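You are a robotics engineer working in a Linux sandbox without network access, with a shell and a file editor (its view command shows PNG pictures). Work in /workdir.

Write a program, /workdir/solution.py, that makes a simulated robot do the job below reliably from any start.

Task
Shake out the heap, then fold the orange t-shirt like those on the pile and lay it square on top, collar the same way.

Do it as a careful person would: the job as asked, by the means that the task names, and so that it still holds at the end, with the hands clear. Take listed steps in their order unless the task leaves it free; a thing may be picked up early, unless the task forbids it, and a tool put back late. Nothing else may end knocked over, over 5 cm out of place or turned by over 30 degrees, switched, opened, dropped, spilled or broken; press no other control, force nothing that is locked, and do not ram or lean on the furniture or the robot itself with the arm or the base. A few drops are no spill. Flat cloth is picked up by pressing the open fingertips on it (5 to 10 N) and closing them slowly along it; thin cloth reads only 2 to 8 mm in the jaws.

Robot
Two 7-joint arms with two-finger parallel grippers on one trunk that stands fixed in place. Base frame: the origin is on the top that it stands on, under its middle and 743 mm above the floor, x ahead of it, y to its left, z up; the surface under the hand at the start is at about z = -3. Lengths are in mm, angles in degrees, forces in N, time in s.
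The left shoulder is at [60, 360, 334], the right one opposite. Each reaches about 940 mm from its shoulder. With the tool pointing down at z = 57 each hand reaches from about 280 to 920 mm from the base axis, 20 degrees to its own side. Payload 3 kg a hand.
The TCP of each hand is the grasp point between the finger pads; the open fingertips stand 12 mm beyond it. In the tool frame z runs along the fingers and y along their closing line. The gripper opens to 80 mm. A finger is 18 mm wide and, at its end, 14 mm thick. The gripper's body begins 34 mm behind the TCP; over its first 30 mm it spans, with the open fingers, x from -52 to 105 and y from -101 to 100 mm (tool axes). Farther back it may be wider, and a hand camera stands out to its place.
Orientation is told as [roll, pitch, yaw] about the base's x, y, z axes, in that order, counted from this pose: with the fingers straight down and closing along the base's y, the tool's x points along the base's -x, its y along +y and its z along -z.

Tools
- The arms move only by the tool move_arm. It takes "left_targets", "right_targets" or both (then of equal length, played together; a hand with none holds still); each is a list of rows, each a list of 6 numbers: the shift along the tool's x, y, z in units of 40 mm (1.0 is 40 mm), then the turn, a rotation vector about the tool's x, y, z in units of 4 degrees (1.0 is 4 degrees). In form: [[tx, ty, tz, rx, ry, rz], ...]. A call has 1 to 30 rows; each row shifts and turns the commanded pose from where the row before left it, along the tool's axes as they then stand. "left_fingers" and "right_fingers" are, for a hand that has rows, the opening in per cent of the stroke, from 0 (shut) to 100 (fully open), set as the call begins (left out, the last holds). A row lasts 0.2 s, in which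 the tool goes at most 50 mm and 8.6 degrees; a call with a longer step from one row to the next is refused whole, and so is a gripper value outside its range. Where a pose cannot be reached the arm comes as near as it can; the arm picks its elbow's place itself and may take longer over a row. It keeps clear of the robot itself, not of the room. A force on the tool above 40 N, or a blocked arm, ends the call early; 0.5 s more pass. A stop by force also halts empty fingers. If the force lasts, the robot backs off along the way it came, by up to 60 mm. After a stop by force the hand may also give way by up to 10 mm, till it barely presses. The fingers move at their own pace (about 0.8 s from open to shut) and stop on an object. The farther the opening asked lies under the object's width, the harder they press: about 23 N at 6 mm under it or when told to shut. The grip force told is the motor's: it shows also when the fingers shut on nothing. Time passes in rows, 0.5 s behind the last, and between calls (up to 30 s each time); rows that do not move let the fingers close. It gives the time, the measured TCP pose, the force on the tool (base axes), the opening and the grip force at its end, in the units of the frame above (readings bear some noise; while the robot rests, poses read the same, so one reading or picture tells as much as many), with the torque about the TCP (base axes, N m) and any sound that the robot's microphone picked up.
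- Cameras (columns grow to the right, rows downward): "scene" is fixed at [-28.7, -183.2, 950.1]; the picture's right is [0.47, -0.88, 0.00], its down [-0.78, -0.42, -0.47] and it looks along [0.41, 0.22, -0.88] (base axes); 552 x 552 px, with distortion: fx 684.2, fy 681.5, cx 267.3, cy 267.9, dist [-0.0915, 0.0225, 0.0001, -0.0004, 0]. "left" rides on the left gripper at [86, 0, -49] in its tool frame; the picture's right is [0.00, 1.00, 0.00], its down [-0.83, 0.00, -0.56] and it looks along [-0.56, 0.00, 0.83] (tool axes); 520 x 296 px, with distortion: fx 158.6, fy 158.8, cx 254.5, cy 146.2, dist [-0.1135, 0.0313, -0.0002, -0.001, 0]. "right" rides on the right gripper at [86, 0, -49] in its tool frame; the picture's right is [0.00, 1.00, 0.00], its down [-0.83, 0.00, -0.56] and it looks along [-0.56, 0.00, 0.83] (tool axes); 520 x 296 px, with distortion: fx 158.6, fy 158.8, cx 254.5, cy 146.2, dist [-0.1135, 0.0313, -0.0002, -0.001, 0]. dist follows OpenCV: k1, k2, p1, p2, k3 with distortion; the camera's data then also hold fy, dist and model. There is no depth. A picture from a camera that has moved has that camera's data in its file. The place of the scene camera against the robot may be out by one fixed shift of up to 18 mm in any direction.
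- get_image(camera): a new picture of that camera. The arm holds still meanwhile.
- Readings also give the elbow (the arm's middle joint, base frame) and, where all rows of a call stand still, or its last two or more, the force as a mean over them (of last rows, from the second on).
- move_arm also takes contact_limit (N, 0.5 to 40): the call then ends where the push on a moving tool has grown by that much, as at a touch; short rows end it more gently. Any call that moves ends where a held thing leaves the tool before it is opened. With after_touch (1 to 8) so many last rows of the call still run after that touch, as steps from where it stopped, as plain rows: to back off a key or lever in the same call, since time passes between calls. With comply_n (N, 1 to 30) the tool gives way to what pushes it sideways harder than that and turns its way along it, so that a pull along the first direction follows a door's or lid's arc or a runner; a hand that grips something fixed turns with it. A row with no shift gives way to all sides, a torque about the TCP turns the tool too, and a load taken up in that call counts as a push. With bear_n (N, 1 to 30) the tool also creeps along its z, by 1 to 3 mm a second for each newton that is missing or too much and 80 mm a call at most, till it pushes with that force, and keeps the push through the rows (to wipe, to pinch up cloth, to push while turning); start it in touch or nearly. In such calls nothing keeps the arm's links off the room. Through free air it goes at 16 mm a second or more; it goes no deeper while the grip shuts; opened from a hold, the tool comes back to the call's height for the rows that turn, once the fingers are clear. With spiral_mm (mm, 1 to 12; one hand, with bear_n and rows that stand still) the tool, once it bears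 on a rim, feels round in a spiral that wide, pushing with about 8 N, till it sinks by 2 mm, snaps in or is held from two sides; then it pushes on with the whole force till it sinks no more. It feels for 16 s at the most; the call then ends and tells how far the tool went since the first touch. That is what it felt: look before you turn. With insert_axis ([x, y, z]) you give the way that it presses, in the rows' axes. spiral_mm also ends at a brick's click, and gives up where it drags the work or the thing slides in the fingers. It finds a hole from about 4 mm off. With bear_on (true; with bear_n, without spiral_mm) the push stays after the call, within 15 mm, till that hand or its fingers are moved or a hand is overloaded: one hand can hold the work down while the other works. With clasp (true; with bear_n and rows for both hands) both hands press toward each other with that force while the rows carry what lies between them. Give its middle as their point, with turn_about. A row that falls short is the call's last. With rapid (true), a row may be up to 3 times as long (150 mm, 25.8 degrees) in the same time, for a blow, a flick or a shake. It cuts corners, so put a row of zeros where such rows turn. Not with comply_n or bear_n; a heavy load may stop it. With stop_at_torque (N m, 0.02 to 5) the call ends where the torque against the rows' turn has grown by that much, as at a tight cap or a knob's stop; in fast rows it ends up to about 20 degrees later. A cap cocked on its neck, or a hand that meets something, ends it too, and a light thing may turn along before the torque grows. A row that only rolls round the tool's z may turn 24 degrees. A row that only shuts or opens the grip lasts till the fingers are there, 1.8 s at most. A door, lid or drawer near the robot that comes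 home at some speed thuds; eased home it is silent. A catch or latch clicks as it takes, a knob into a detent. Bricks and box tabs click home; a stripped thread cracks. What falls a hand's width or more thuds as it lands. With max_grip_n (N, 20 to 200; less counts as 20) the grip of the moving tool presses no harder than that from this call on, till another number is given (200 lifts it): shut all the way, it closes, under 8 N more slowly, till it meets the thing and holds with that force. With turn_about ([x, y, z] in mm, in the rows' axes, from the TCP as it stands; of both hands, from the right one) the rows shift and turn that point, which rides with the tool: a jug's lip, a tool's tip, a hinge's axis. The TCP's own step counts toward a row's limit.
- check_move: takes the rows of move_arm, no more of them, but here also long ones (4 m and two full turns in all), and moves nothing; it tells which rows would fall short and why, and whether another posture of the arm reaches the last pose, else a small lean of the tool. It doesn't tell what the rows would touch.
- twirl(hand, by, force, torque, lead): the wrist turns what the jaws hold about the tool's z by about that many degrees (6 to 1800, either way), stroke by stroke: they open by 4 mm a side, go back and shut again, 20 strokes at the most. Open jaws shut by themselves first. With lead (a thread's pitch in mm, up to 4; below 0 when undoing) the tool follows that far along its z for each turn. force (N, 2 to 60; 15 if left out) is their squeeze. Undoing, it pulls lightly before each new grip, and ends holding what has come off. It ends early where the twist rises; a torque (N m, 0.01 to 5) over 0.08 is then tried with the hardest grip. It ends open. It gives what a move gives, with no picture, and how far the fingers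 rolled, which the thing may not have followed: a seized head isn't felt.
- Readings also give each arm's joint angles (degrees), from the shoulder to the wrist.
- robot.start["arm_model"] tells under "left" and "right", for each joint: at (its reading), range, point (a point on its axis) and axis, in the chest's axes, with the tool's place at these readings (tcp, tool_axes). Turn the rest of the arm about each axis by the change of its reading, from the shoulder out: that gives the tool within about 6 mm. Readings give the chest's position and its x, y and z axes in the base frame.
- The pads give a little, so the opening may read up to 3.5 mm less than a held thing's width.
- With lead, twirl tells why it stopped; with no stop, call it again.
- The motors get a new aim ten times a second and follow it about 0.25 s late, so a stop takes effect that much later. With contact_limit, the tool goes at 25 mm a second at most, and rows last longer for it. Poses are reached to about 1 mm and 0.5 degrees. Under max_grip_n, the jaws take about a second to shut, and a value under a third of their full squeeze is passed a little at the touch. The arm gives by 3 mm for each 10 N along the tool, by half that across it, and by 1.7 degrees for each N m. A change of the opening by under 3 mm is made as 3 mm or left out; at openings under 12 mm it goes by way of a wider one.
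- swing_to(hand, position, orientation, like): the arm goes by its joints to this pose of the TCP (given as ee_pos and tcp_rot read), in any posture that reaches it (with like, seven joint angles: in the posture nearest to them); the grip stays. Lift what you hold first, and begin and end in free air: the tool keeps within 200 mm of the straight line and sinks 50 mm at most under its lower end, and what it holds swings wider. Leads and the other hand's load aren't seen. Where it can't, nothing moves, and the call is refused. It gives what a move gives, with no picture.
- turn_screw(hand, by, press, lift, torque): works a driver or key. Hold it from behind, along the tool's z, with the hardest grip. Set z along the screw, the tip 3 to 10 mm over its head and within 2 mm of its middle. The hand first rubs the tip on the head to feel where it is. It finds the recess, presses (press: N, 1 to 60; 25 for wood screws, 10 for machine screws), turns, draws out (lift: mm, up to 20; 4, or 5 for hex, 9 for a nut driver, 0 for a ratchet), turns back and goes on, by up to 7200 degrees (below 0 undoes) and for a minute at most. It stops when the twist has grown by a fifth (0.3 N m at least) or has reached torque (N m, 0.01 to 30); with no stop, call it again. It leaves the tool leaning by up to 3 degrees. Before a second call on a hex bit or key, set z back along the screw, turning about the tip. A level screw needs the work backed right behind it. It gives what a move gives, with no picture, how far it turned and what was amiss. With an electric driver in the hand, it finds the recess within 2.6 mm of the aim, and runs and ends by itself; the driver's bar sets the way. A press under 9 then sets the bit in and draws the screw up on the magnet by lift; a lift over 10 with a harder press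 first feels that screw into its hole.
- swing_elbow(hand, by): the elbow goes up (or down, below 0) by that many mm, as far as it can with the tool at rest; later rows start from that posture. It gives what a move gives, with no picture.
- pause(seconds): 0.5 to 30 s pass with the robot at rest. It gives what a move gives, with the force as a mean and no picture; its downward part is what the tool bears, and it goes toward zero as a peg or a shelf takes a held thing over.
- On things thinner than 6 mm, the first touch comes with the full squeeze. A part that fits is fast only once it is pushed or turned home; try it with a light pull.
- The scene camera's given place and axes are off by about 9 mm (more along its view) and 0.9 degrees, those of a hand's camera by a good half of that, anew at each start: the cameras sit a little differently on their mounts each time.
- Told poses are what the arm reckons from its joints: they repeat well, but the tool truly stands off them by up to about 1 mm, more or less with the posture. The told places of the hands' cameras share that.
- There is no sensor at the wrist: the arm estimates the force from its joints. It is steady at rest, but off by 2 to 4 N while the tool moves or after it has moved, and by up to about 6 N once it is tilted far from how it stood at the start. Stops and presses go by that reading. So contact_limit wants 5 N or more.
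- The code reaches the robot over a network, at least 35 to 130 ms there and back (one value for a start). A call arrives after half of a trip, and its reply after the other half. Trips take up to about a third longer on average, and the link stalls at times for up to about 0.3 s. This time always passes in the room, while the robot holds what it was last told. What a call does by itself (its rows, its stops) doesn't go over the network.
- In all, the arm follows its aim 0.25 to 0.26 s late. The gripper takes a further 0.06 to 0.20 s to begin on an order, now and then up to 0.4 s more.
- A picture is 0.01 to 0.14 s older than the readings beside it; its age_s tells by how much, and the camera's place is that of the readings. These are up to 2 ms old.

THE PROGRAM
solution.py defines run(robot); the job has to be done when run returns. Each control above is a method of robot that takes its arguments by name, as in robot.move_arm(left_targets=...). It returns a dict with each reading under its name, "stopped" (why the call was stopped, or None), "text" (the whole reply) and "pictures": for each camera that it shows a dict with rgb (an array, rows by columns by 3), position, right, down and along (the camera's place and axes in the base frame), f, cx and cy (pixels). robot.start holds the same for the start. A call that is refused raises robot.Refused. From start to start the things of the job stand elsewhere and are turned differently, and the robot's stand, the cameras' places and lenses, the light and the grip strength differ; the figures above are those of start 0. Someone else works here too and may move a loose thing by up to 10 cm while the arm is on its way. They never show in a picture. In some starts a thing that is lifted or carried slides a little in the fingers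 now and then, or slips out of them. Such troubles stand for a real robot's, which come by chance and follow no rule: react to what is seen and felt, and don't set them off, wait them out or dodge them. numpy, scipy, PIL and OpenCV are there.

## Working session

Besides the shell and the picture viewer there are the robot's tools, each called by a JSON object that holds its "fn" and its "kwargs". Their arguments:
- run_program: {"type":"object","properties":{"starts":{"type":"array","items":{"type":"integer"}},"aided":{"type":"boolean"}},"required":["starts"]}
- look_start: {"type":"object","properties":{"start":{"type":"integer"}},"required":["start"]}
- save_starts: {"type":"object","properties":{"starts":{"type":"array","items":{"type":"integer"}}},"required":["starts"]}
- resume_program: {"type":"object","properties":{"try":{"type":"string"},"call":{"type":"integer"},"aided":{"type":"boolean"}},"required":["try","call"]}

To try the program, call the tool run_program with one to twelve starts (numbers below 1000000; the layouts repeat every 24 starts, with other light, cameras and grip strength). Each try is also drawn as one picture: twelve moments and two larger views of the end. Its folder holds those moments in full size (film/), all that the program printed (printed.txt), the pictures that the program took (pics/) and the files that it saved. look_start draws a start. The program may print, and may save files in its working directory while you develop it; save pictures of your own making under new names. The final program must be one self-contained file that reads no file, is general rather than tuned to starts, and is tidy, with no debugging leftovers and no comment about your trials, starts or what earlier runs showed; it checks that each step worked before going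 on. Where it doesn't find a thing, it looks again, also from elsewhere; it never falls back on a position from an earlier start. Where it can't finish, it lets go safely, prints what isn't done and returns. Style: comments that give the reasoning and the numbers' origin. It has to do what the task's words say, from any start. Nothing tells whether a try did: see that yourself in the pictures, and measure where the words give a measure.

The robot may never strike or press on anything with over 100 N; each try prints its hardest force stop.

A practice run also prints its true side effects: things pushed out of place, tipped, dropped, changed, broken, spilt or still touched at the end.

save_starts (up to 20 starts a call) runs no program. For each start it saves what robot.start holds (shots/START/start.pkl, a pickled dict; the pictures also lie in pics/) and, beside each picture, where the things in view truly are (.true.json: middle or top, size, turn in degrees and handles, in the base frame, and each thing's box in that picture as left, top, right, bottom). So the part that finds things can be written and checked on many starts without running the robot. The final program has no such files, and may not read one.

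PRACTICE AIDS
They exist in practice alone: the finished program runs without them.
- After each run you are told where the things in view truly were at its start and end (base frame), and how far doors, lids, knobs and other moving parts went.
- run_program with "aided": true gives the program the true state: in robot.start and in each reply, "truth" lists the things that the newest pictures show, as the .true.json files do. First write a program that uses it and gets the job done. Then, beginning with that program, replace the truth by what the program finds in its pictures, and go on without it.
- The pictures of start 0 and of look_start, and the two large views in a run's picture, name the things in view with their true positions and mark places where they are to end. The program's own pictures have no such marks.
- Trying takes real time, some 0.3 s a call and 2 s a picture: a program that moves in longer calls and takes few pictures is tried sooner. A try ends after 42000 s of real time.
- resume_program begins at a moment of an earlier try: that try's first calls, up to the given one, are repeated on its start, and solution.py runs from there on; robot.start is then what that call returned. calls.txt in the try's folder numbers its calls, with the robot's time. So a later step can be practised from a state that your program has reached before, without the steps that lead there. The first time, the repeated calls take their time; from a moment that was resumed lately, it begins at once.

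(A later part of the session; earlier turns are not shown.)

View /workdir/view/a.jpg

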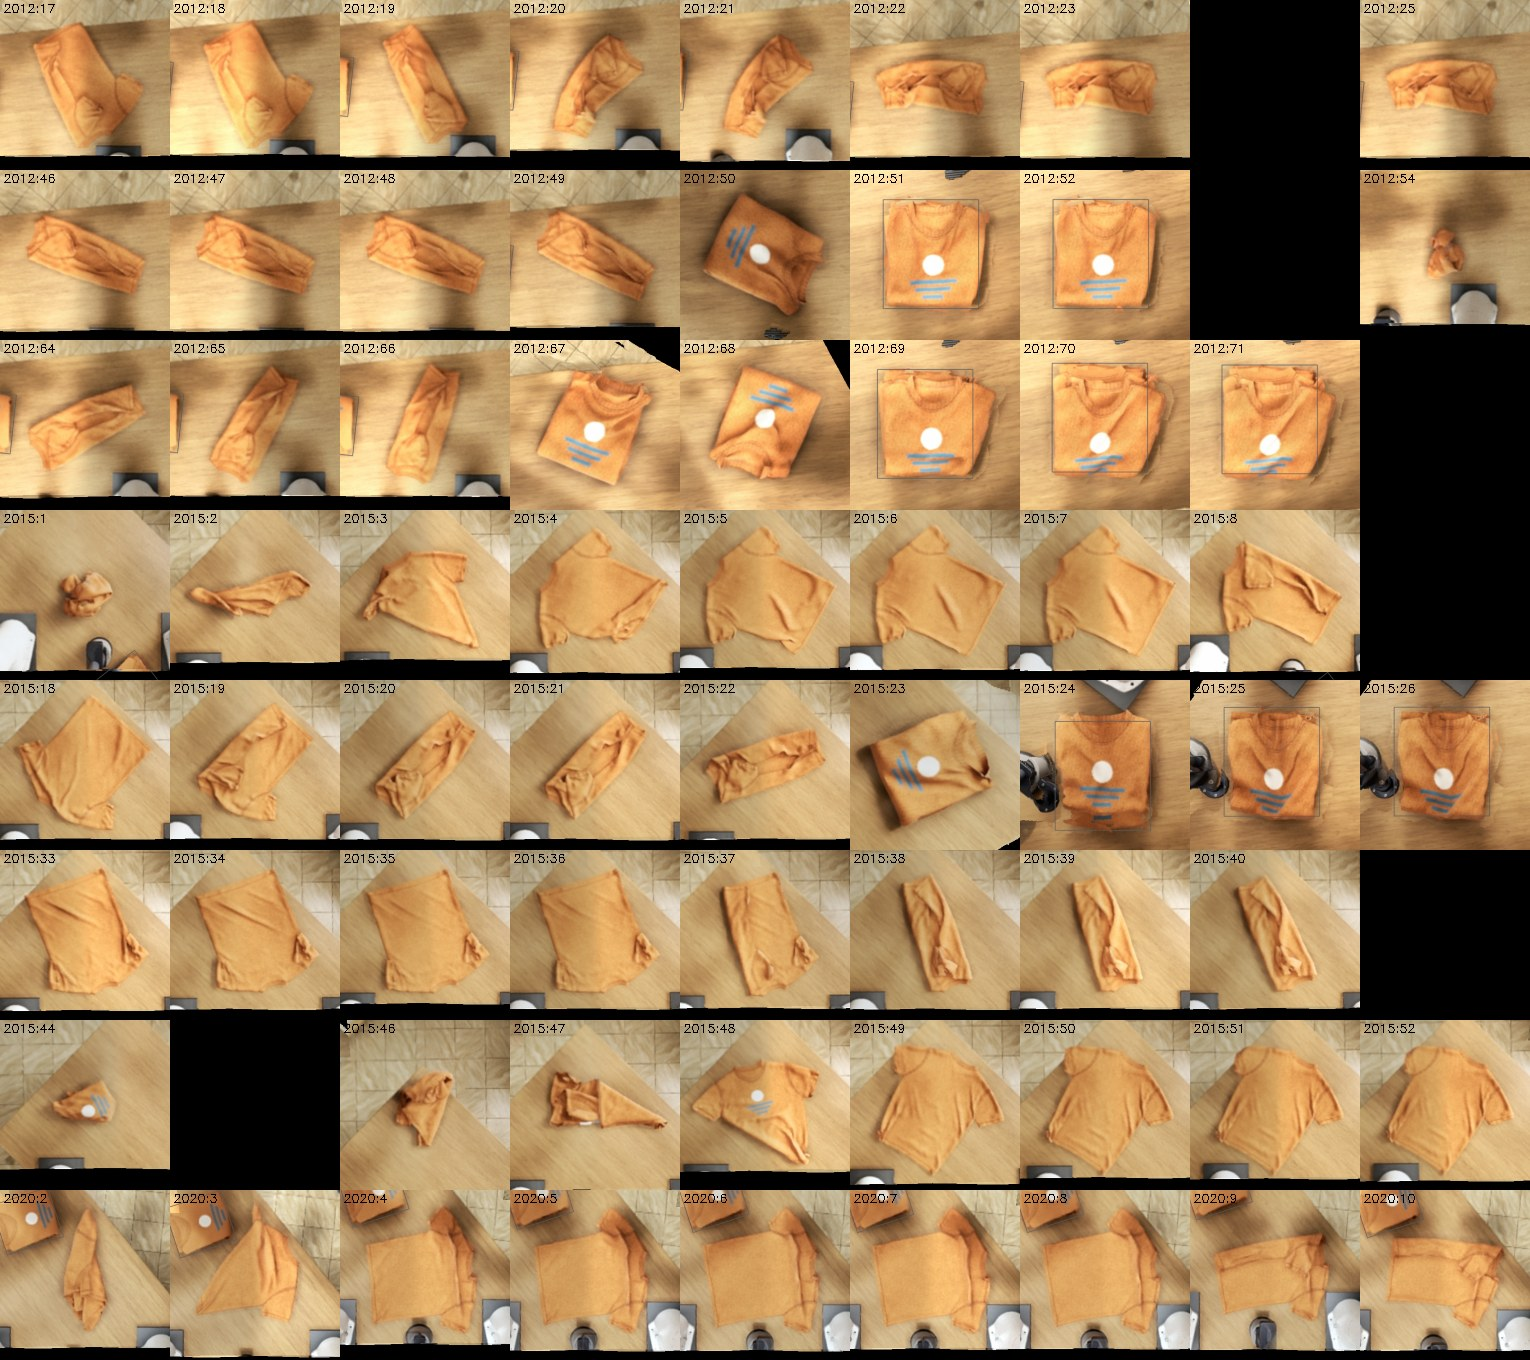

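```bash
cd /workdir && export OMP_NUM_THREADS=1 OPENBLAS_NUM_THREADS=1; sed -n 1,48p src/35_shirt.py; grep -n "def folded_shapes" -A22 src/35_shirt.py; cat > dev/t69.py <<'E'
import sys; sys.path.insert(0,'/workdir/dev')
from show import *
import sol
exec(re.search(r'def why.*',open('dev/hook.py').read(),re.S)[0]); sol.log=lambda *a:None; sol.why=why
np.set_printoptions(precision=0,suppress=True,linewidth=200)
for a in sys.argv[1:]:
    s,r=a.split(':'); D=f'runs/050_start{s}'; calls=[l.split() for l in open(D+'/calls.txt') if l[0].isdigit()]
    for k in range(int(r.split('-')[0]),int(r.split('-')[-1])+1):
        d=loadlook(f'{D}/look{k:02d}.pkl'); n=pickle.load(open(f'{D}/look{k+1:02d}.pkl','rb'))['call']; room=Room(d['table'],d['pile'])
        c=find_cloth(d['V'],d['table'],d['z'],d['pile']); e=np.subtract(*c.ends())
        fs=[STRIP.fit(c,Frame(c.middle,angle_of(e)+t).moved(-STRIP.middle)) for t in (0,180)]
        f=min(fs,key=lambda f:abs(STRIP.depth(f.to_local(c.edge))).mean())
        h=end_fold(c,f,END_BITE); plans=[(room.margin(w),w) for w in room.manned(in_places(h,f.place))]; sc,w=max(plans,key=lambda p:p[0])
        w=eased(room,lambda _:(w,[]))[1]
        print(s,k,'calls',n-d['call'],f.place,'flaw %.0f folding %.0f'%(STRIP.flaw(c,f),room.folding(h,f.place)),h[0,:,:2].ravel(),why(room,w),*[v[[0,-3,-1],4:].ravel() for v in w.values()])
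E
python3 dev/t69.py 2023:24-31 2023:46-48 2023:63-64 2023:84-87 2017:10-14 2012:45-49
```

```text
# ---------------------------------------------------------------- the shirt's outline

class Shape:
    """An outline that the shirt should have at some stage, in its own frame."""

    def __init__(self, outline):
        self.outline, self.edge = outline, outline_points(outline, 12)
        self.middle, self.area = self.edge.mean(0), cv2.contourArea(np.float32(outline))
        self.grid = Grid(self.middle, 400, 2)
        self.depth_map = self.grid.depth_in(self.grid.fill(outline))

    def depth(self, local):
        return self.grid.sample(self.depth_map, local)

    def fit(self, cloth, guess):
        """The frame in which this outline best follows the cloth's."""
        def misses(place):
            depth = self.depth(Frame.at(place).to_local(cloth.edge))
            return depth - np.clip(depth, 0, cloth.unseen)

        return Frame.at(optimize.least_squares(misses, guess.place, loss="cauchy", f_scale=8).x)

    def flaw(self, cloth, frame):
        """How far the cloth sticks out of this outline or falls short of it; short sleeves count less."""
        lack = cloth.lack(frame.to_base(self.edge)) / np.where(abs(self.edge[:, 1]) <= HEM[1], 1, 3)
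        return max(-self.depth(frame.to_local(cloth.edge)).min(), lack.max())


# The flat shirt, measured in top-down maps; x runs from the hem to the collar.
HEM, ARMPIT, CUFF_LOW, CUFF, SHOULDER_SEAM, NECK = HALF_SHIRT = np.array(
    [[0, 177], [277, 177], [275, 222], [355, 265], [430, 160], [468, 55]], float)
PRINT = np.array([300.0, 0])
MIRROR = np.array([1, -1])
CREASE = PILE_SIZE[1] / 2 - 6     # of the side folds, from the middle; they roll outward as the shirt is carried
HEM_CREASE = 76                   # narrower flaps would fall open at the hem while the folded shirt hangs
TAPER = 210                       # so the creases slant inward over this length, which ends up underneath
FLAT = Shape(np.vstack([HALF_SHIRT, [[456, 0]], HALF_SHIRT[::-1] * MIRROR]))
HALF_STRIP = np.array([[0, HEM_CREASE], [TAPER, CREASE], [451, CREASE], NECK])
ONE_SIDE_IN = {side: Shape(np.vstack([HALF_STRIP, HALF_SHIRT[::-1] * MIRROR]) * (1, side)) for side in (1, -1)}
STRIP = Shape(np.vstack([HALF_STRIP, HALF_STRIP[::-1] * MIRROR]))
PACKET = Shape(box(-PILE_SIZE[0] / 2, PILE_SIZE[0] / 2, -CREASE, CREASE))
PACKET_THICKNESS = 16             # of the folded shirt at its edges
LEAST_AREA = 100 * 100            # even the heap covers over twice this
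OVERHANG = 70                     # so much cloth may hang over the table's edge
BRINK = 10                        # and that edge is known to within this


class Cloth:
144:def folded_shapes():
145-    """Fold, middle and radii of the shirt for folds all over it."""
146-    points = FLAT.grid.xy[::4, ::4][FLAT.depth_map[::4, ::4] > 0]
147-    shapes = []
148-    for fold in itertools.product(range(0, 360, 10), range(0, 241, 20)):
149-        lying = Lie((0, 0, 0, *fold)).place(points)
150-        cells = np.unique(np.round(lying / 12) @ [1, 1j]).mean() * 12
151-        middle = np.array([cells.real, cells.imag])
152-        shapes.append((fold, middle, radii(lying, middle)))
153-    return [np.array(column) for column in zip(*shapes)]
154-
155-
156-def fit_lie(cloth):
157-    """The once-folded shirt whose outline is most like the one seen."""
158-    folds, middles, reaches = folded_shapes()
159-    seen = radii(cloth.grid.xy[cloth.mask], cloth.middle)
160-    unlike = np.array([np.abs(reaches - np.roll(seen, -turn)).mean(1) for turn in range(72)])
161-    lies = []
162-    for turn in np.argsort(unlike.min(1))[:14]:
163-        shape = unlike[turn].argmin()
164-        guess = [*Frame(cloth.middle, 5 * turn).to_base(-middles[shape]), 5 * turn, *folds[shape]]
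165-        lies.append(Lie(optimize.least_squares(lambda numbers: Lie(numbers).misses(cloth), guess,
166-                                               loss="soft_l1", f_scale=10, max_nfev=25).x))
2023 24 calls 16 [ 442. -126.  143.] flaw 18 folding -63 [462. -70. 459.  78.] arms@1=-48 jointL@0=-14 mastR@1=-0 [ 40.  -4. -16. -10. -16.   5.] [ 27.  -4. -12.  10. -16.  -5.]
2023 25 calls 16 [ 635.   80. -181.] flaw 15 folding 0 [463. -75. 460.  80.] pilel@5=0 arms@6=15 jointL@0=15 [ 26.  -4. -14. -13. -10.  -0.] [-13.  -4. -15.   9. -15.  -7.]
2023 26 calls 15 [637.  76. 179.] flaw 18 folding 5 [462. -75. 455.  80.] pilel@5=0 jointL@0=15 arms@5=15 [ 26.  -4. -15. -11. -14.   3.] [-13.  -4. -15.  10. -15.  -5.]
2023 27 calls 18 [628.  49. 175.] flaw 23 folding 1 [460. -72. 462.  71.] pilel@5=-0 mastR@0=11 arms@0=14 [ 27.  -4. -16. -13. -16.   2.] [-14.  -4. -17.   9. -17.  -5.]
2023 28 calls 14 [630.  52. 176.] flaw 24 folding 3 [457. -78. 446.  81.] pilel@5=-0 arms@6=15 jointL@0=15 [ 27.  -4. -15. -11. -15.   7.] [-13.  -4. -15.  10. -15.  -4.]
2023 29 calls 19 [624.  50. 175.] flaw 23 folding 5 [459. -76. 448.  79.] pilel@5=-0 mastR@0=13 arms@6=14 [ 27.  -4. -15. -11. -15.   6.] [-14.  -4. -15.  10. -15.  -5.]
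2023 30 calls 24 [627.  48. 175.] flaw 23 folding 4 [451. -75. 439.  81.] pilel@5=-0 arms@6=15 jointL@0=16 [ 25.  -4. -14. -11. -14.   3.] [-13.  -4. -15.  11. -15.  -4.]
2023 31 calls 21 [589.  -6. 166.] flaw 24 folding -12 [453. -80. 446.  74.] pilel@5=-0 mastR@0=11 jointL@0=12 [ 31.  -4. -15. -11. -15.   4.] [-11.  -4. -15.  10. -15.  -5.]
2023 46 calls 3 [639.  58. 176.] flaw 17 folding 3 [466. -79. 457.  76.] pilel@5=-0 jointL@0=15 arms@0=17 [ 29.  -4. -15. -12. -15.   3.] [-15.  -4. -15.  10. -15.  -5.]
2023 47 calls 15 [640.  57. 176.] flaw 15 folding 1 [466. -80. 455.  78.] pilel@5=-0 jointL@0=15 arms@6=17 [ 28.  -4. -15. -10. -15.   5.] [-15.  -4. -15.  10. -15.  -5.]
2023 48 calls 21 [632.  55. 176.] flaw 16 folding 5 [467. -80. 454.  80.] pilel@5=0 arms@6=15 jointL@0=15 [ 28.  -4. -13. -11. -12.   3.] [-13.  -4. -15.  10. -15.  -5.]
2023 63 calls 15 [ 624.   18. -187.] flaw 18 folding -50 [453. -84. 453.  78.] pilel@5=-0 mastR@0=11 jointR@0=15 [ 27.  -4. -14. -11. -14.   4.] [-11.  -4. -14.  10. -14.  -5.]
2023 64 calls 18 [622.  60. 177.] flaw 14 folding -4 [453. -84. 457.  75.] pilel@5=1 mastR@0=12 arms@6=14 [ 28.  -4. -14. -12. -11.  -1.] [-16.  -4. -15.   9. -15.  -5.]
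2023 84 calls 3 [620.  66. 179.] flaw 22 folding -2 [466. -71. 456.  81.] pilel@5=1 mastR@0=13 jointR@0=13 [ 24.  -4. -14. -14. -11.  -0.] [-12.  -4. -16.   9. -13.  -6.]
2023 85 calls 3 [619.  38. 175.] flaw 25 folding 2 [466. -76. 456.  73.] pilel@5=-0 mastR@0=11 jointR@0=14 [ 26.  -4. -16. -11. -15.   5.] [-14.  -4. -16.  10. -16.  -7.]
2023 86 calls 30 [622.  68. 180.] flaw 27 folding -14 [465. -80. 455.  67.] pilel@5=0 mastR@0=14 jointR@0=14 [ 24.  -4. -16. -11.  -9.   0.] [-13.  -4. -16.   6. -10.  -7.]
2023 87 calls 18 [594.  -0. 168.] flaw 23 folding -15 [463. -75. 455.  84.] pilel@5=-0 mastR@0=9 arms@0=12 [ 30.  -4. -15. -10. -15.   5.] [ -8.  -4. -15.  10. -15.  -5.]
2017 10 calls 5 [168. -31. -30.] flaw 16 folding -353 [415. -81. 433.  79.] fingr@0=-101 fingl@0=-93 mastR@6=1 [-18.   4.  18.   9.  38.  18.] [-18.  -4.   7.  12.   8. -20.]
2017 11 calls 16 [176. -17. -33.] flaw 20 folding -361 [420. -77. 428.  83.] fingr@0=-103 fingl@0=-90 arms@6=-26 [-18.   4.   9.  13.  55.  16.] [-18.  -4.   5.   4.  22. -11.]
2017 12 calls 15 [243. 128. -61.] flaw 15 folding -273 [445. -81. 457.  82.] fingl@0=-80 mastR@6=15 arms@2=15 [ -1.   4. -15.  -9. -21.   6.] [-13.  -1. -15.   8. -14. -15.]
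2017 13 calls 14 [229. 170. -60.] flaw 16 folding -13 [444. -82. 459.  84.] fingl@0=-13 mastR@6=12 arms@6=13 [ -1.   4. -14.  -6. -27.   6.] [-15.  -4. -14.  -2. -20. -18.]
2017 14 calls 21 [225. 173. -62.] flaw 16 folding -4 [444. -82. 461.  83.] fingl@0=-1 arms@6=12 mastR@5=12 [  1.   4. -17.  -1.  -8.  -1.] [-17.  -4. -11.  -8. -13. -25.]
2012 45 calls 3 [ 375. -468.   68.] flaw 14 folding -15 [459. -84. 456.  86.] farl@6=-6 jointL@6=-6 fingr@0=3 [-13.   4. -13.  -9. -13.   5.] [-13.  -4. -17.  -7.   0. -29.]
2012 46 calls 3 [ 375. -468.   68.] flaw 15 folding -14 [459. -84. 456.  84.] farl@6=-7 jointL@6=-7 fingr@0=2 [-14.   4. -13.  -9. -14.   5.] [-14.  -4. -17.  -6.   0. -29.]
2012 47 calls 3 [ 375. -468.   68.] flaw 15 folding -15 [459. -84. 459.  84.] farl@6=-9 jointL@6=-9 fingr@0=2 [-14.   4. -13.  -9. -14.   5.] [-14.  -4. -17.  -7.   0. -29.]
2012 48 calls 23 [ 375. -468.   68.] flaw 14 folding -14 [460. -83. 456.  84.] farl@6=-7 jointL@6=-7 fingr@0=3 [-14.   4. -13.  -9. -14.   5.] [-14.  -4. -17.  -6.   0. -29.]
2012 49 calls 21 [ 331. -411.   62.] flaw 17 folding -24 [458. -84. 456.  87.] fingr@0=-6 arms@6=-4 pilel@0=-3 [-13.   4. -13. -10. -13.   6.] [-11.  -4. -17.   6. -14. -18.]
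```

```bash
cd /workdir && export OMP_NUM_THREADS=1 OPENBLAS_NUM_THREADS=1; sed -n '/^def best_match/,/^def depth_in_box/p;/^def ink/,/^def find_pile/p' src/30_vision.py; S=190 C=8 python3 dev/t68.py 050 2016:13-20 2016:28-35 2016:49-56 2016:66-73 2017:3-10 2015:39-42,23-26
```

```text
def best_match(grid, values, pattern, reach, angles):
    """The frame in which pattern(local places) agrees best with a map, and how well."""
    patch = Grid((0, 0), grid.cell * round(reach / grid.cell), grid.cell)
    found = []
    for angle in angles:
        kernel = np.float32(pattern(Frame((0, 0), angle).to_local(patch.xy)))
        score = cv2.filter2D(np.float32(values), -1, kernel, borderType=cv2.BORDER_CONSTANT)
        best = np.unravel_index(score.argmax(), score.shape)
        found.append((Frame(grid.xy[best], angle), score[best]))
    return max(found, key=lambda match: match[1])


def depth_in_box(local, size):
def ink(local):
    x, y = np.moveaxis(local - DISC, -1, 0)
    return np.any([np.hypot(x, y) < DISC_RADIUS] + [(abs(x - at) < 4.5) & (abs(y) < half) for at, half in BARS], 0)


def print_pattern(local):
    """Weights that set the print against the cloth about it."""
    inked = ink(local)
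    plain = (abs(local - PRINT_MIDDLE).max(-1) < PRINT_REACH) & ~inked
    return plain / plain.sum() - inked / inked.sum()


def find_print(views, z, guess, reach=110):
    """The frame of a folded shirt within reach of a guess, by its print; None if that isn't seen."""
    def orange(xy):
        return mean_seen(np.clip([view.on_plane("orange", xy, z) for view in views], -1.3, 0.6), 0.6)

    grid = Grid(guess.origin, reach + 110, 4)
    rough, _ = best_match(grid, orange(grid.xy) - 0.6, print_pattern, 132, guess.angle + np.arange(-42, 43, 6))
    local = Grid(PRINT_MIDDLE, PRINT_REACH, 2).xy

    def unlike(place, blur):
        """The correlation of the ink with the cloth's colour: -1 for a perfect match."""
        maps = ink(local), orange(Frame.at(place).to_base(local))
        maps = (ndimage.gaussian_filter(np.float32(m), blur).ravel() for m in maps)
        return np.dot(*(unit(m - m.mean()) for m in maps))

    place = rough.place
    for blur in (4, 1.5):
        fit = optimize.minimize(unlike, place, blur, "Nelder-Mead",
                                options={"initial_simplex": place + 5 * np.eye(4, 3), "xatol": 0.1})
        place = fit.x
    seen = np.isfinite(fused(views, Frame.at(place).to_base(local), z)).mean()
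    near = norm(place[:2] - guess.origin) < reach + 20 and abs(place[2] - guess.angle) < 50
    return Frame.at(place) if fit.fun < -0.65 and seen > 0.8 and near else None


def find_pile(views, table, table_z):
('2016', 17) AttributeError("'NoneType' object has no attribute 'middle'")
('2016', 20) AttributeError("'NoneType' object has no attribute 'middle'")
('2015', 42) TypeError("'NoneType' object is not subscriptable")
```

View /workdir/view/a.jpg

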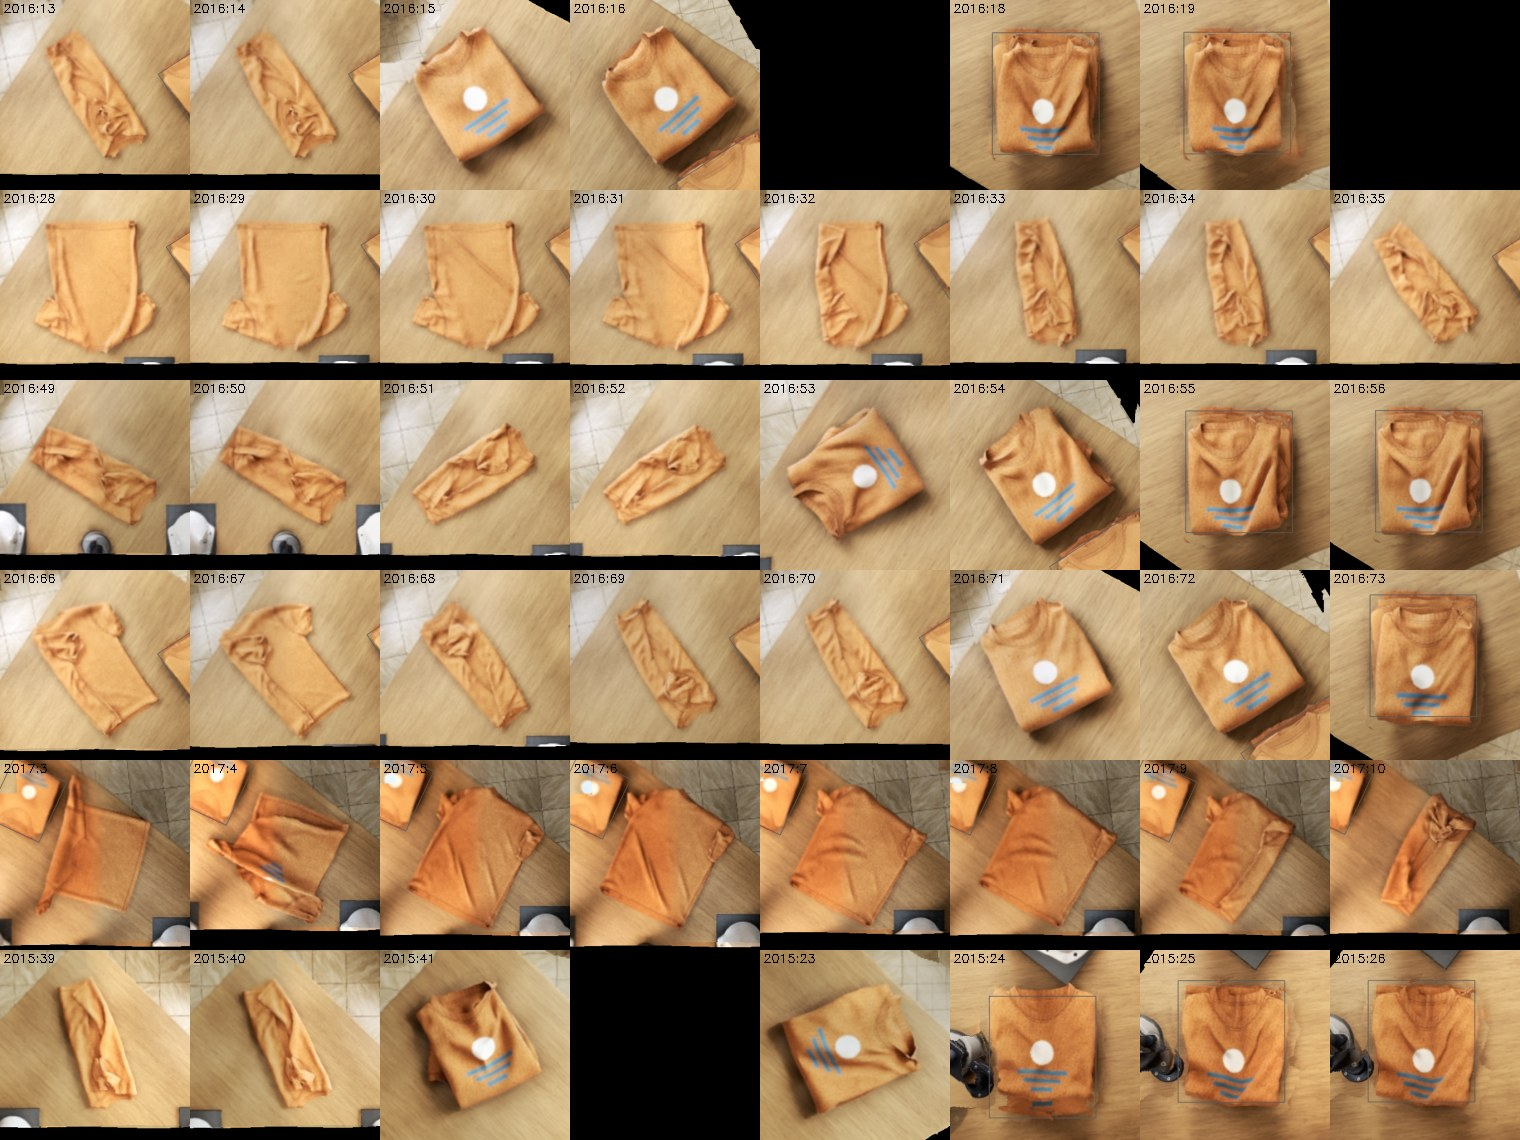

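```bash
cd /workdir && export OMP_NUM_THREADS=1 OPENBLAS_NUM_THREADS=1; cat > dev/t70.py <<'E'
import sys; sys.path.insert(0,'/workdir/dev')
from show import *
from multiprocessing import Pool
jobs=[]
for f in sorted(glob.glob('runs/04[789]_*/log.txt')):
    D=f[:-8]; k=0; cur=None; flat=None
    for l in open(f):
        w=l.split()
        if len(w)<3: continue
        if w[1]=='LOOK': k=int(w[2])
        elif w[1]=='FLAT': flat=k; cur=None
        elif w[1]=='PLANS': flat=None; cur=None
        elif w[1]=='FOLD' and flat and not cur: cur=[D,flat,[]]; jobs.append(cur)
        elif w[1]=='FAULTS' and cur: cur[2].append(list(eval(l[l.index('{'):]).values()))
for s,k,o in ((2017,8,'jut'),(2015,36,'jut'),(2016,31,'collar'),(2020,8,'untidy'),(2023,59,'jut'),(2015,7,'untidy'),(2015,52,'untidy'),(2015,18,'ok on table')): jobs.append([f'runs/050_start{s}',k,[o]])
def one(j):
    D,k,F=j; d=loadlook(f'{D}/look{k:02d}.pkl'); c=find_cloth(d['V'],d['table'],d['z'],d['pile']); f=FLAT.fit(c,fit_lie(c).frame)
    lack=c.lack(f.to_base(FLAT.edge)); body=abs(FLAT.edge[:,1])<=HEM[1]
    return lack[~body].max(),f"{D[5:].replace('_start',':')}:{k} sl {lack[~body].max():.0f} body {lack[body].max():.0f} out {-FLAT.depth(f.to_local(c.edge)).min():.0f} A {c.area/FLAT.area:.2f} {str(F[0]).replace(' ','') if F else 'no packet'} {max(F[-1]) if len(F)>1 else ''}"
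for r in sorted(Pool(2).map(one,jobs)): print(r[1])
E
timeout 570 python3 dev/t70.py
```

```text
048:2008:81 sl 0 body 10 out 12 A 1.04 no packet 
049:3017:4 sl 1 body 13 out 14 A 1.02 [-13,-9,-10,-3,-27] 3
049:3040:23 sl 1 body 15 out 14 A 1.04 [-13,-10,-10,-3,-26] 23
048:2004:36 sl 1 body 27 out 21 A 1.01 [-15,-4,-52,-8,-12] -3
047:1021:14 sl 1 body 8 out 16 A 1.05 [-12,-12,-8,-3,-27] -8
047:328:18 sl 2 body 20 out 12 A 1.03 [-19,-5,-6,-2,-15] 14
049:3040:5 sl 2 body 15 out 15 A 1.02 [-21,-11,-6,-3,-26] 18
048:2007:5 sl 2 body 16 out 14 A 1.05 [-11,-8,-8,-3,-12] -7
048:2003:4 sl 2 body 18 out 15 A 1.03 [-20,-11,-8,-2,-27] -3
048:2001:29 sl 3 body 14 out 13 A 1.03 no packet 
049:3011:4 sl 3 body 16 out 13 A 1.02 [-15,0,-6,-3,-21] 14
050:2015:52 sl 4 body 26 out 10 A 0.98 untidy 
049:3015:9 sl 4 body 16 out 15 A 1.04 [-16,-7,-8,-2,-21] -5
049:3018:6 sl 4 body 21 out 8 A 1.01 [-17,-12,-8,-3,-14] 5
048:2006:5 sl 4 body 9 out 10 A 1.03 [-10,-8,0,-3,-16] 12
049:3017:21 sl 5 body 15 out 12 A 1.00 [-4,-6,-8,-3,-25] 5
048:2009:5 sl 5 body 11 out 14 A 1.03 [-15,-9,-4,-3,-17] -5
048:2008:68 sl 5 body 14 out 12 A 0.99 [-10,-8,-6,-3,-23] 16
047:1022:4 sl 5 body 14 out 11 A 1.02 [-20,-3,-8,-3,-23] -1
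049:3018:34 sl 5 body 30 out 9 A 0.96 [-19,-6,-2,-2,-19] 31
048:2001:36 sl 6 body 8 out 13 A 0.99 [-15,-8,-12,-1,-21] -1
048:2006:22 sl 6 body 6 out 8 A 1.02 [-20,-7,-6,-2,-25] -3
047:318:44 sl 6 body 12 out 8 A 0.98 [-11,-10,-4,0,-25] -2
048:2005:6 sl 7 body 10 out 10 A 1.00 [-12,-8,-4,0,-17] -1
049:3038:5 sl 7 body 16 out 11 A 1.03 [-15,-7,-8,-2,-17] 2
049:2008:6 sl 7 body 14 out 16 A 1.01 [-16,-7,-8,-3,-23] 14
047:1009:20 sl 7 body 11 out 14 A 1.04 no packet 
049:3046:35 sl 7 body 12 out 14 A 1.00 [-15,-7,-10,0,-21] 21
048:2008:50 sl 7 body 15 out 12 A 0.99 [-7,-9,-4,-3,-13] 22
047:310:5 sl 8 body 7 out 16 A 1.03 [-17,-8,-10,-3,-20] -3
049:3038:25 sl 8 body 18 out 8 A 0.99 [-19,-7,-10,-3,-16] -2
050:2015:7 sl 9 body 14 out 12 A 1.03 untidy 
049:3005:26 sl 10 body 21 out 10 A 0.99 [-8,-7,-4,-3,-20] 2
049:3022:6 sl 10 body 8 out 14 A 1.01 [-19,-9,-10,-2,-22] 15
049:3014:5 sl 11 body 15 out 13 A 1.02 [-16,-10,-10,-3,-22] -7
050:2020:8 sl 11 body 15 out 13 A 1.01 untidy 
048:2001:7 sl 11 body 11 out 17 A 1.03 [243,235,-22,2,14] 
048:2011:6 sl 11 body 22 out 16 A 1.04 [-16,-7,-2,0,-20] -3
047:1016:5 sl 13 body 8 out 19 A 1.04 [-16,-9,-12,-1,-24] -8
049:3011:20 sl 15 body 12 out 12 A 1.02 [-12,-7,-4,-2,-19] 37
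047:1011:6 sl 15 body 15 out 23 A 1.04 [-2,-9,-48,-8,-15] -4
050:2015:18 sl 16 body 17 out 14 A 0.98 okontable 
049:3016:8 sl 17 body 12 out 20 A 1.01 [-10,-1,-10,-1,-18] -3
048:2008:32 sl 19 body 10 out 13 A 1.01 [-18,-6,-8,-3,-16] 18
047:318:9 sl 20 body 22 out 11 A 0.88 [-11,1,4,2,2] 14
048:2000:22 sl 20 body 12 out 12 A 0.93 [-10,-8,-10,-3,-14] -6
047:388:6 sl 21 body 4 out 12 A 1.02 no packet 
049:3046:17 sl 24 body 15 out 13 A 1.01 [-15,-7,-2,3,-22] 1
047:396:46 sl 26 body 23 out 15 A 0.94 no packet 
048:2004:22 sl 27 body 13 out 21 A 1.03 no packet 
049:2008:21 sl 28 body 13 out 12 A 1.03 [-13,-10,-8,-3,-13] 6
048:2008:7 sl 28 body 15 out 15 A 0.86 no packet 
048:2008:15 sl 30 body 24 out 3 A 0.90 [-1,-1,0,1,-19] 30
047:388:29 sl 30 body 36 out 9 A 0.77 [-11,-11,-10,-3,-20] -7
047:1006:11 sl 32 body 9 out 8 A 1.00 [-8,-7,-4,-2,-17] -2
050:2016:31 sl 34 body 17 out 14 A 0.94 collar 
049:3005:5 sl 36 body 14 out 13 A 0.99 [-18,-8,-8,-3,-17] 5
047:328:7 sl 39 body 6 out 4 A 0.95 [18,1,-8,-3,-16] 
047:1008:28 sl 39 body 14 out 14 A 1.01 [-14,-11,-8,-3,-19] -3
047:1009:8 sl 40 body 11 out 16 A 0.99 [-16,-2,-34,7,14] 
048:2008:96 sl 41 body 11 out 9 A 0.99 [-13,-8,-10,-3,-17] 1
047:1008:8 sl 42 body 16 out 14 A 1.00 [-12,-3,-10,0,-17] 6
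050:2015:36 sl 42 body 5 out 8 A 0.98 jut 
048:2002:12 sl 46 body 11 out 7 A 1.00 [-14,-5,-8,1,-13] -6
049:3022:22 sl 47 body 13 out 9 A 0.95 [-19,-10,-4,1,-7] 14
050:2017:8 sl 60 body 8 out 5 A 0.89 jut 
048:2010:17 sl 67 body 4 out 7 A 0.98 [-11,-9,-4,2,-22] -7
050:2023:59 sl 72 body 24 out 9 A 0.94 jut 
047:396:18 sl 77 body 23 out 12 A 0.92 no packet 
```

```bash
cd /workdir && export OMP_NUM_THREADS=1 OPENBLAS_NUM_THREADS=1; cat > dev/t71.py <<'E'
import sys; sys.path.insert(0,'/workdir/dev')
from show import *
ims=[]
for a in sys.argv[1:]:
    s,k0,k=a.split(':'); L=lambda k:loadlook(f'runs/050_start{s}/look{int(k):02d}.pkl'); C=lambda d:find_cloth(d['V'],d['table'],d['z'],d['pile'])
    c=C(L(k0)); f0=FLAT.fit(c,fit_lie(c).frame); d=L(k); c=C(d)
    sh,f=min([(sh,sh.fit(c,Frame(c.middle,f0.angle+t).moved(-sh.middle))) for sh in (*ONE_SIDE_IN.values(),STRIP) for t in (0,40,-40)],key=lambda x:abs(x[0].depth(x[1].to_local(c.edge))).mean())
    lack=c.lack(f.to_base(sh.edge)); o=-sh.depth(f.to_local(c.edge))
    print(a,'flaw %.0f lack %.0f'%(sh.flaw(c,f),lack.max()),sh.edge[lack.argmax()].round(),'out %.0f'%o.max(),f.to_local(c.edge)[o.argmax()].round())
    g=Grid((230,0),330,2.2); xy=f.to_base(g.xy); V=d['V']
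    ms=[rgbmap(v,xy,d['z']+8) for v in V]; w=np.array([np.exp(-norm(xy-v.position[:2])/25)*np.isfinite(m[...,0]) for v,m in zip(V,ms)])[...,None]
    im=np.ascontiguousarray(np.uint8((np.nan_to_num(ms)*w).sum(0)/(w.sum(0)+1e-30))[...,::-1])
    for p,col in ((sh.outline,(255,0,0)),(f.to_local(c.edge),(255,255,255))): cv2.polylines(im,[np.int32(g.index(p)[:,::-1]*16)],True,col,1,cv2.LINE_AA,4)
    ims.append(im[::-1,::-1])
cv2.imwrite('view/a.jpg',np.hstack(ims),[1,88])
E
python3 dev/t71.py 2015:7:8 2020:8:10 2015:52:54 2023:97:106 2023:59:61; sed -n '/^def find_cloth/,$p' src/35_shirt.py
```

```text
2015:7:8 flaw 21 lack 21 [ 78. 177.] out 12 [-14. -60.]
2020:8:10 flaw 30 lack 23 [468.  -7.] out 30 [ 21. 110.]
2015:52:54 flaw 44 lack 44 [ 30. 177.] out 5 [271. 189.]
2023:97:106 flaw 58 lack 58 [ 0. 58.] out 42 [510.  60.]
2023:59:61 flaw 23 lack 17 [442. 102.] out 23 [493. -36.]
def find_cloth(views, table, table_z, pile):
    """The largest patch of cloth on the table besides the pile; None if there is none."""
    grid = Grid(table.origin, 760, 3)
    on_table = depth_in_box(table.to_local(grid.xy), TABLE_SIZE)
    corners = pile.to_base(PILE_OUTLINE)
    hidden = np.zeros(grid.shape, bool)
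    for view in views:
        eye = view.position
        beyond = eye[:2] + (corners - eye[:2]) / (1 - PILE_HEIGHT / (eye[2] - table_z))
        hidden |= grid.fill(cv2.convexHull(np.float32(np.vstack([corners, beyond])))[:, 0])

    def patch(level):
        orange = fused(views, grid.xy, table_z + 4)
        # The print is shirt too: white or blue, and in a gap of the cloth under 75 mm wide.
        inked = ndimage.binary_dilation((orange < -0.5) & (on_table > 20), iterations=2)
        inked &= ~opened(~(orange > level), 25)
        mask = largest_part(opened(((orange > level) | inked) & (on_table > -50) & ~hidden, 3))
        return ndimage.binary_fill_holes(~opened(~mask, 3)), orange

    # In bright light the cloth stands out less.
    light = mean_seen([view.on_plane("green", grid.xy, table_z) for view in views])
    rough, _ = patch(np.interp(light, (130, 165), (0.45, 0.25)))
    for view in views:
        view.learn_wood(grid.xy, table_z, (on_table > 20) & (grid.depth_in(rough | hidden) < -15))
    mask, orange = patch(0.45)
    if mask.sum() * grid.cell ** 2 > LEAST_AREA:
        return Cloth(grid, mask, orange, np.minimum(on_table, BRINK / 2 - grid.depth_in(hidden)))
```

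View /workdir/view/a.jpg

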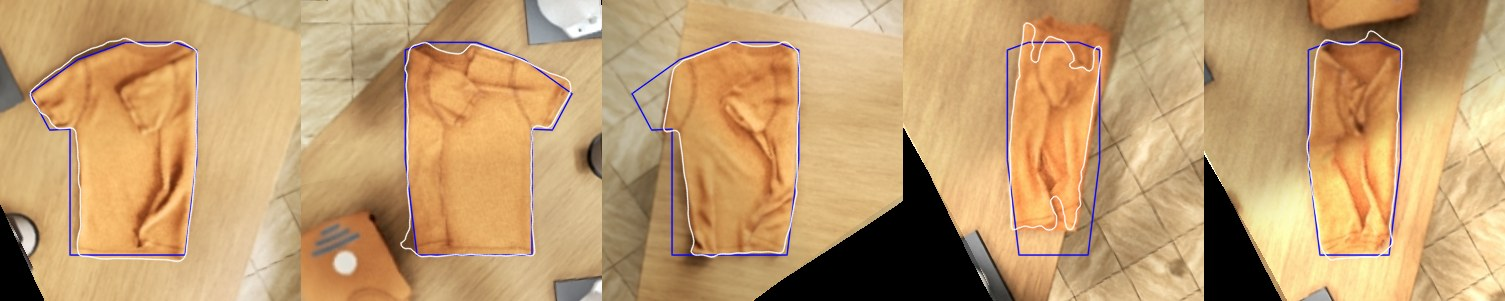

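```bash
cd /workdir && export OMP_NUM_THREADS=1 OPENBLAS_NUM_THREADS=1; python3 - <<'E'
import pickle,numpy as np
for s,r in ((2015,range(6,13)),(2020,range(8,14)),(2023,range(100,109)),(2015,range(52,57))):
    print(s,[(k,d['kind'][0],d['call'],round(d['t']),len(d['views'])) for k in r for d in [pickle.load(open(f'runs/050_start{s}/look{k:02d}.pkl','rb'))]])
E
sed -n '/^class View/,/^def mean_seen/p' src/30_vision.py; S=190 C=8 python3 dev/t68.py 050 2015:7-12 2020:9-14
```

```text
2015 [(6, 'l', 138, 247, 2), (7, 'l', 143, 253, 2), (8, 'l', 162, 278, 2), (9, 's', 172, 305, 4), (10, 's', 181, 324, 2), (11, 'l', 189, 336, 2), (12, 'l', 215, 394, 2)]
2020 [(8, 'l', 176, 319, 2), (9, 'l', 196, 339, 2), (10, 'l', 211, 373, 2), (11, 's', 218, 394, 5), (12, 's', 229, 425, 4), (13, 'l', 239, 450, 2)]
2023 [(100, 'l', 1882, 3496, 2), (101, 'l', 1900, 3542, 2), (102, 'l', 1905, 3546, 2), (103, 'l', 1918, 3573, 2), (104, 'l', 1921, 3580, 2), (105, 'l', 1924, 3583, 2), (106, 'l', 1927, 3594, 2), (107, 's', 1934, 3610, 9), (108, 'l', 1954, 3675, 2)]
2015 [(52, 'l', 1004, 1778, 2), (53, 'l', 1020, 1807, 2), (54, 'l', 1038, 1846, 2), (55, 's', 1047, 1867, 6), (56, 'l', 1063, 1899, 2)]
class View:
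    """One picture of a hand camera, to be read at places in the base frame."""

    def __init__(self, picture, camera):
        self.picture, self.camera = picture, camera
        self.axes = np.array([picture[k] for k in ("right", "down", "along")], float)
        self.position = picture["position"] + camera.shift @ self.axes
        rgb = smoothed(picture)
        rgb[camera.blind] = np.nan
        red, green, blue = np.moveaxis(rgb, -1, 0)
        # Where red clips, it is guessed from green and blue, by a line through bright cloth, wood and white.
        trust = np.interp(red, (246, 253), (1, 0.1))
        red += (1 - trust) * np.maximum(green + 1.2 * (green - blue) - 25 - red, 0)
        redness = (red - green) / np.interp(green, *WOOD_CURVE)
        # Hue tells cloth from wood less clearly than redness does, but sheen doesn't change it.
        hue = (red - green) / np.maximum(red - blue + 12, 25) + 0.0012 * np.maximum(green, 90)
        # The grain is the fine pattern of cloth and wood, equally strong all over the picture.
        grain = np.log(smoothed(picture)[..., 1] + 20)
        grain -= cv2.GaussianBlur(grain, (0, 0), 3)
        grain = np.where(camera.blind, np.nan, grain / np.sqrt(cv2.GaussianBlur(grain ** 2, (0, 0), 3) + 1e-5))
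        self.layers = {
            "green": green, "redness": redness, "hue": hue, "trust": trust, "grain": grain,
            # 1 on cloth, 0 on the table, about -0.5 on the floor, -1.3 on grey, less on blue
            "orange": (redness / camera.table_colour - 1) / (CLOTH_OVER_TABLE - 1),
        }

    def learn_wood(self, xy, z, bare):
        """Measure colours against this picture's own bare table, at each brightness."""
        bare = bare & (self.on_plane("orange", xy, z) > -0.6)
        levels = np.int32(self.on_plane("green", xy, z)[bare] / 8)
        known = np.flatnonzero(np.bincount(levels) > 30)
        if len(known):
            wood = {name: np.interp(self.layers["green"], 8 * known + 4,
                                    ndimage.median(self.on_plane(name, xy, z)[bare], levels, known))
                    for name in ("redness", "hue")}
            # Flat cloth is 0.55 redder than wood, and 0.11 farther in hue.
            redness, hue, trust = (self.layers[name] for name in ("redness", "hue", "trust"))
            self.layers["orange"] = ((redness / wood["redness"] - 1) / 0.55
                                     + trust * np.maximum(hue - wood["hue"], -0.11) / 0.11) / (1 + trust)

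    def on_plane(self, layer, xy, z):
        """A layer's values at these places and heights; NaN where they aren't seen."""
        picture = self.picture
        ray = (xy - self.position[:2]) @ self.axes[:, :2].T + np.multiply.outer(z - self.position[2], self.axes[:, 2])
        depth = np.maximum(ray[..., 2], 1)
        x, y = ray[..., 0] / depth, ray[..., 1] / depth
        k1, k2, p1, p2, k3 = picture["dist"]
        r2 = x * x + y * y
        bulge = 1 + r2 * (k1 + r2 * (k2 + r2 * k3))
        column = (x * bulge + 2 * p1 * x * y + p2 * (r2 + 2 * x * x)) * picture["f"] + picture["cx"]
        row = (y * bulge + p1 * (r2 + 2 * y * y) + 2 * p2 * x * y) * picture["fy"] + picture["cy"]
        column, row = (np.float32(np.clip(v, -9, 9999)) for v in (column, row))
        return cv2.remap(np.float32(self.layers[layer]), column, row, cv2.INTER_LINEAR,
                         borderMode=cv2.BORDER_CONSTANT, borderValue=np.nan)


def fused(views, xy, z):
    """How orange these places are by all views together; NaN where none shows them."""
    orange, trust = (np.array([view.on_plane(layer, xy, z) for view in views]) for layer in ("orange", "trust"))
    weight = np.nansum(trust * np.isfinite(orange), 0)
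    return np.nansum(trust * np.clip(orange, -1, 0.8), 0) / np.where(weight > 0, weight, np.nan)


def mean_seen(maps, unseen=0.0):
```

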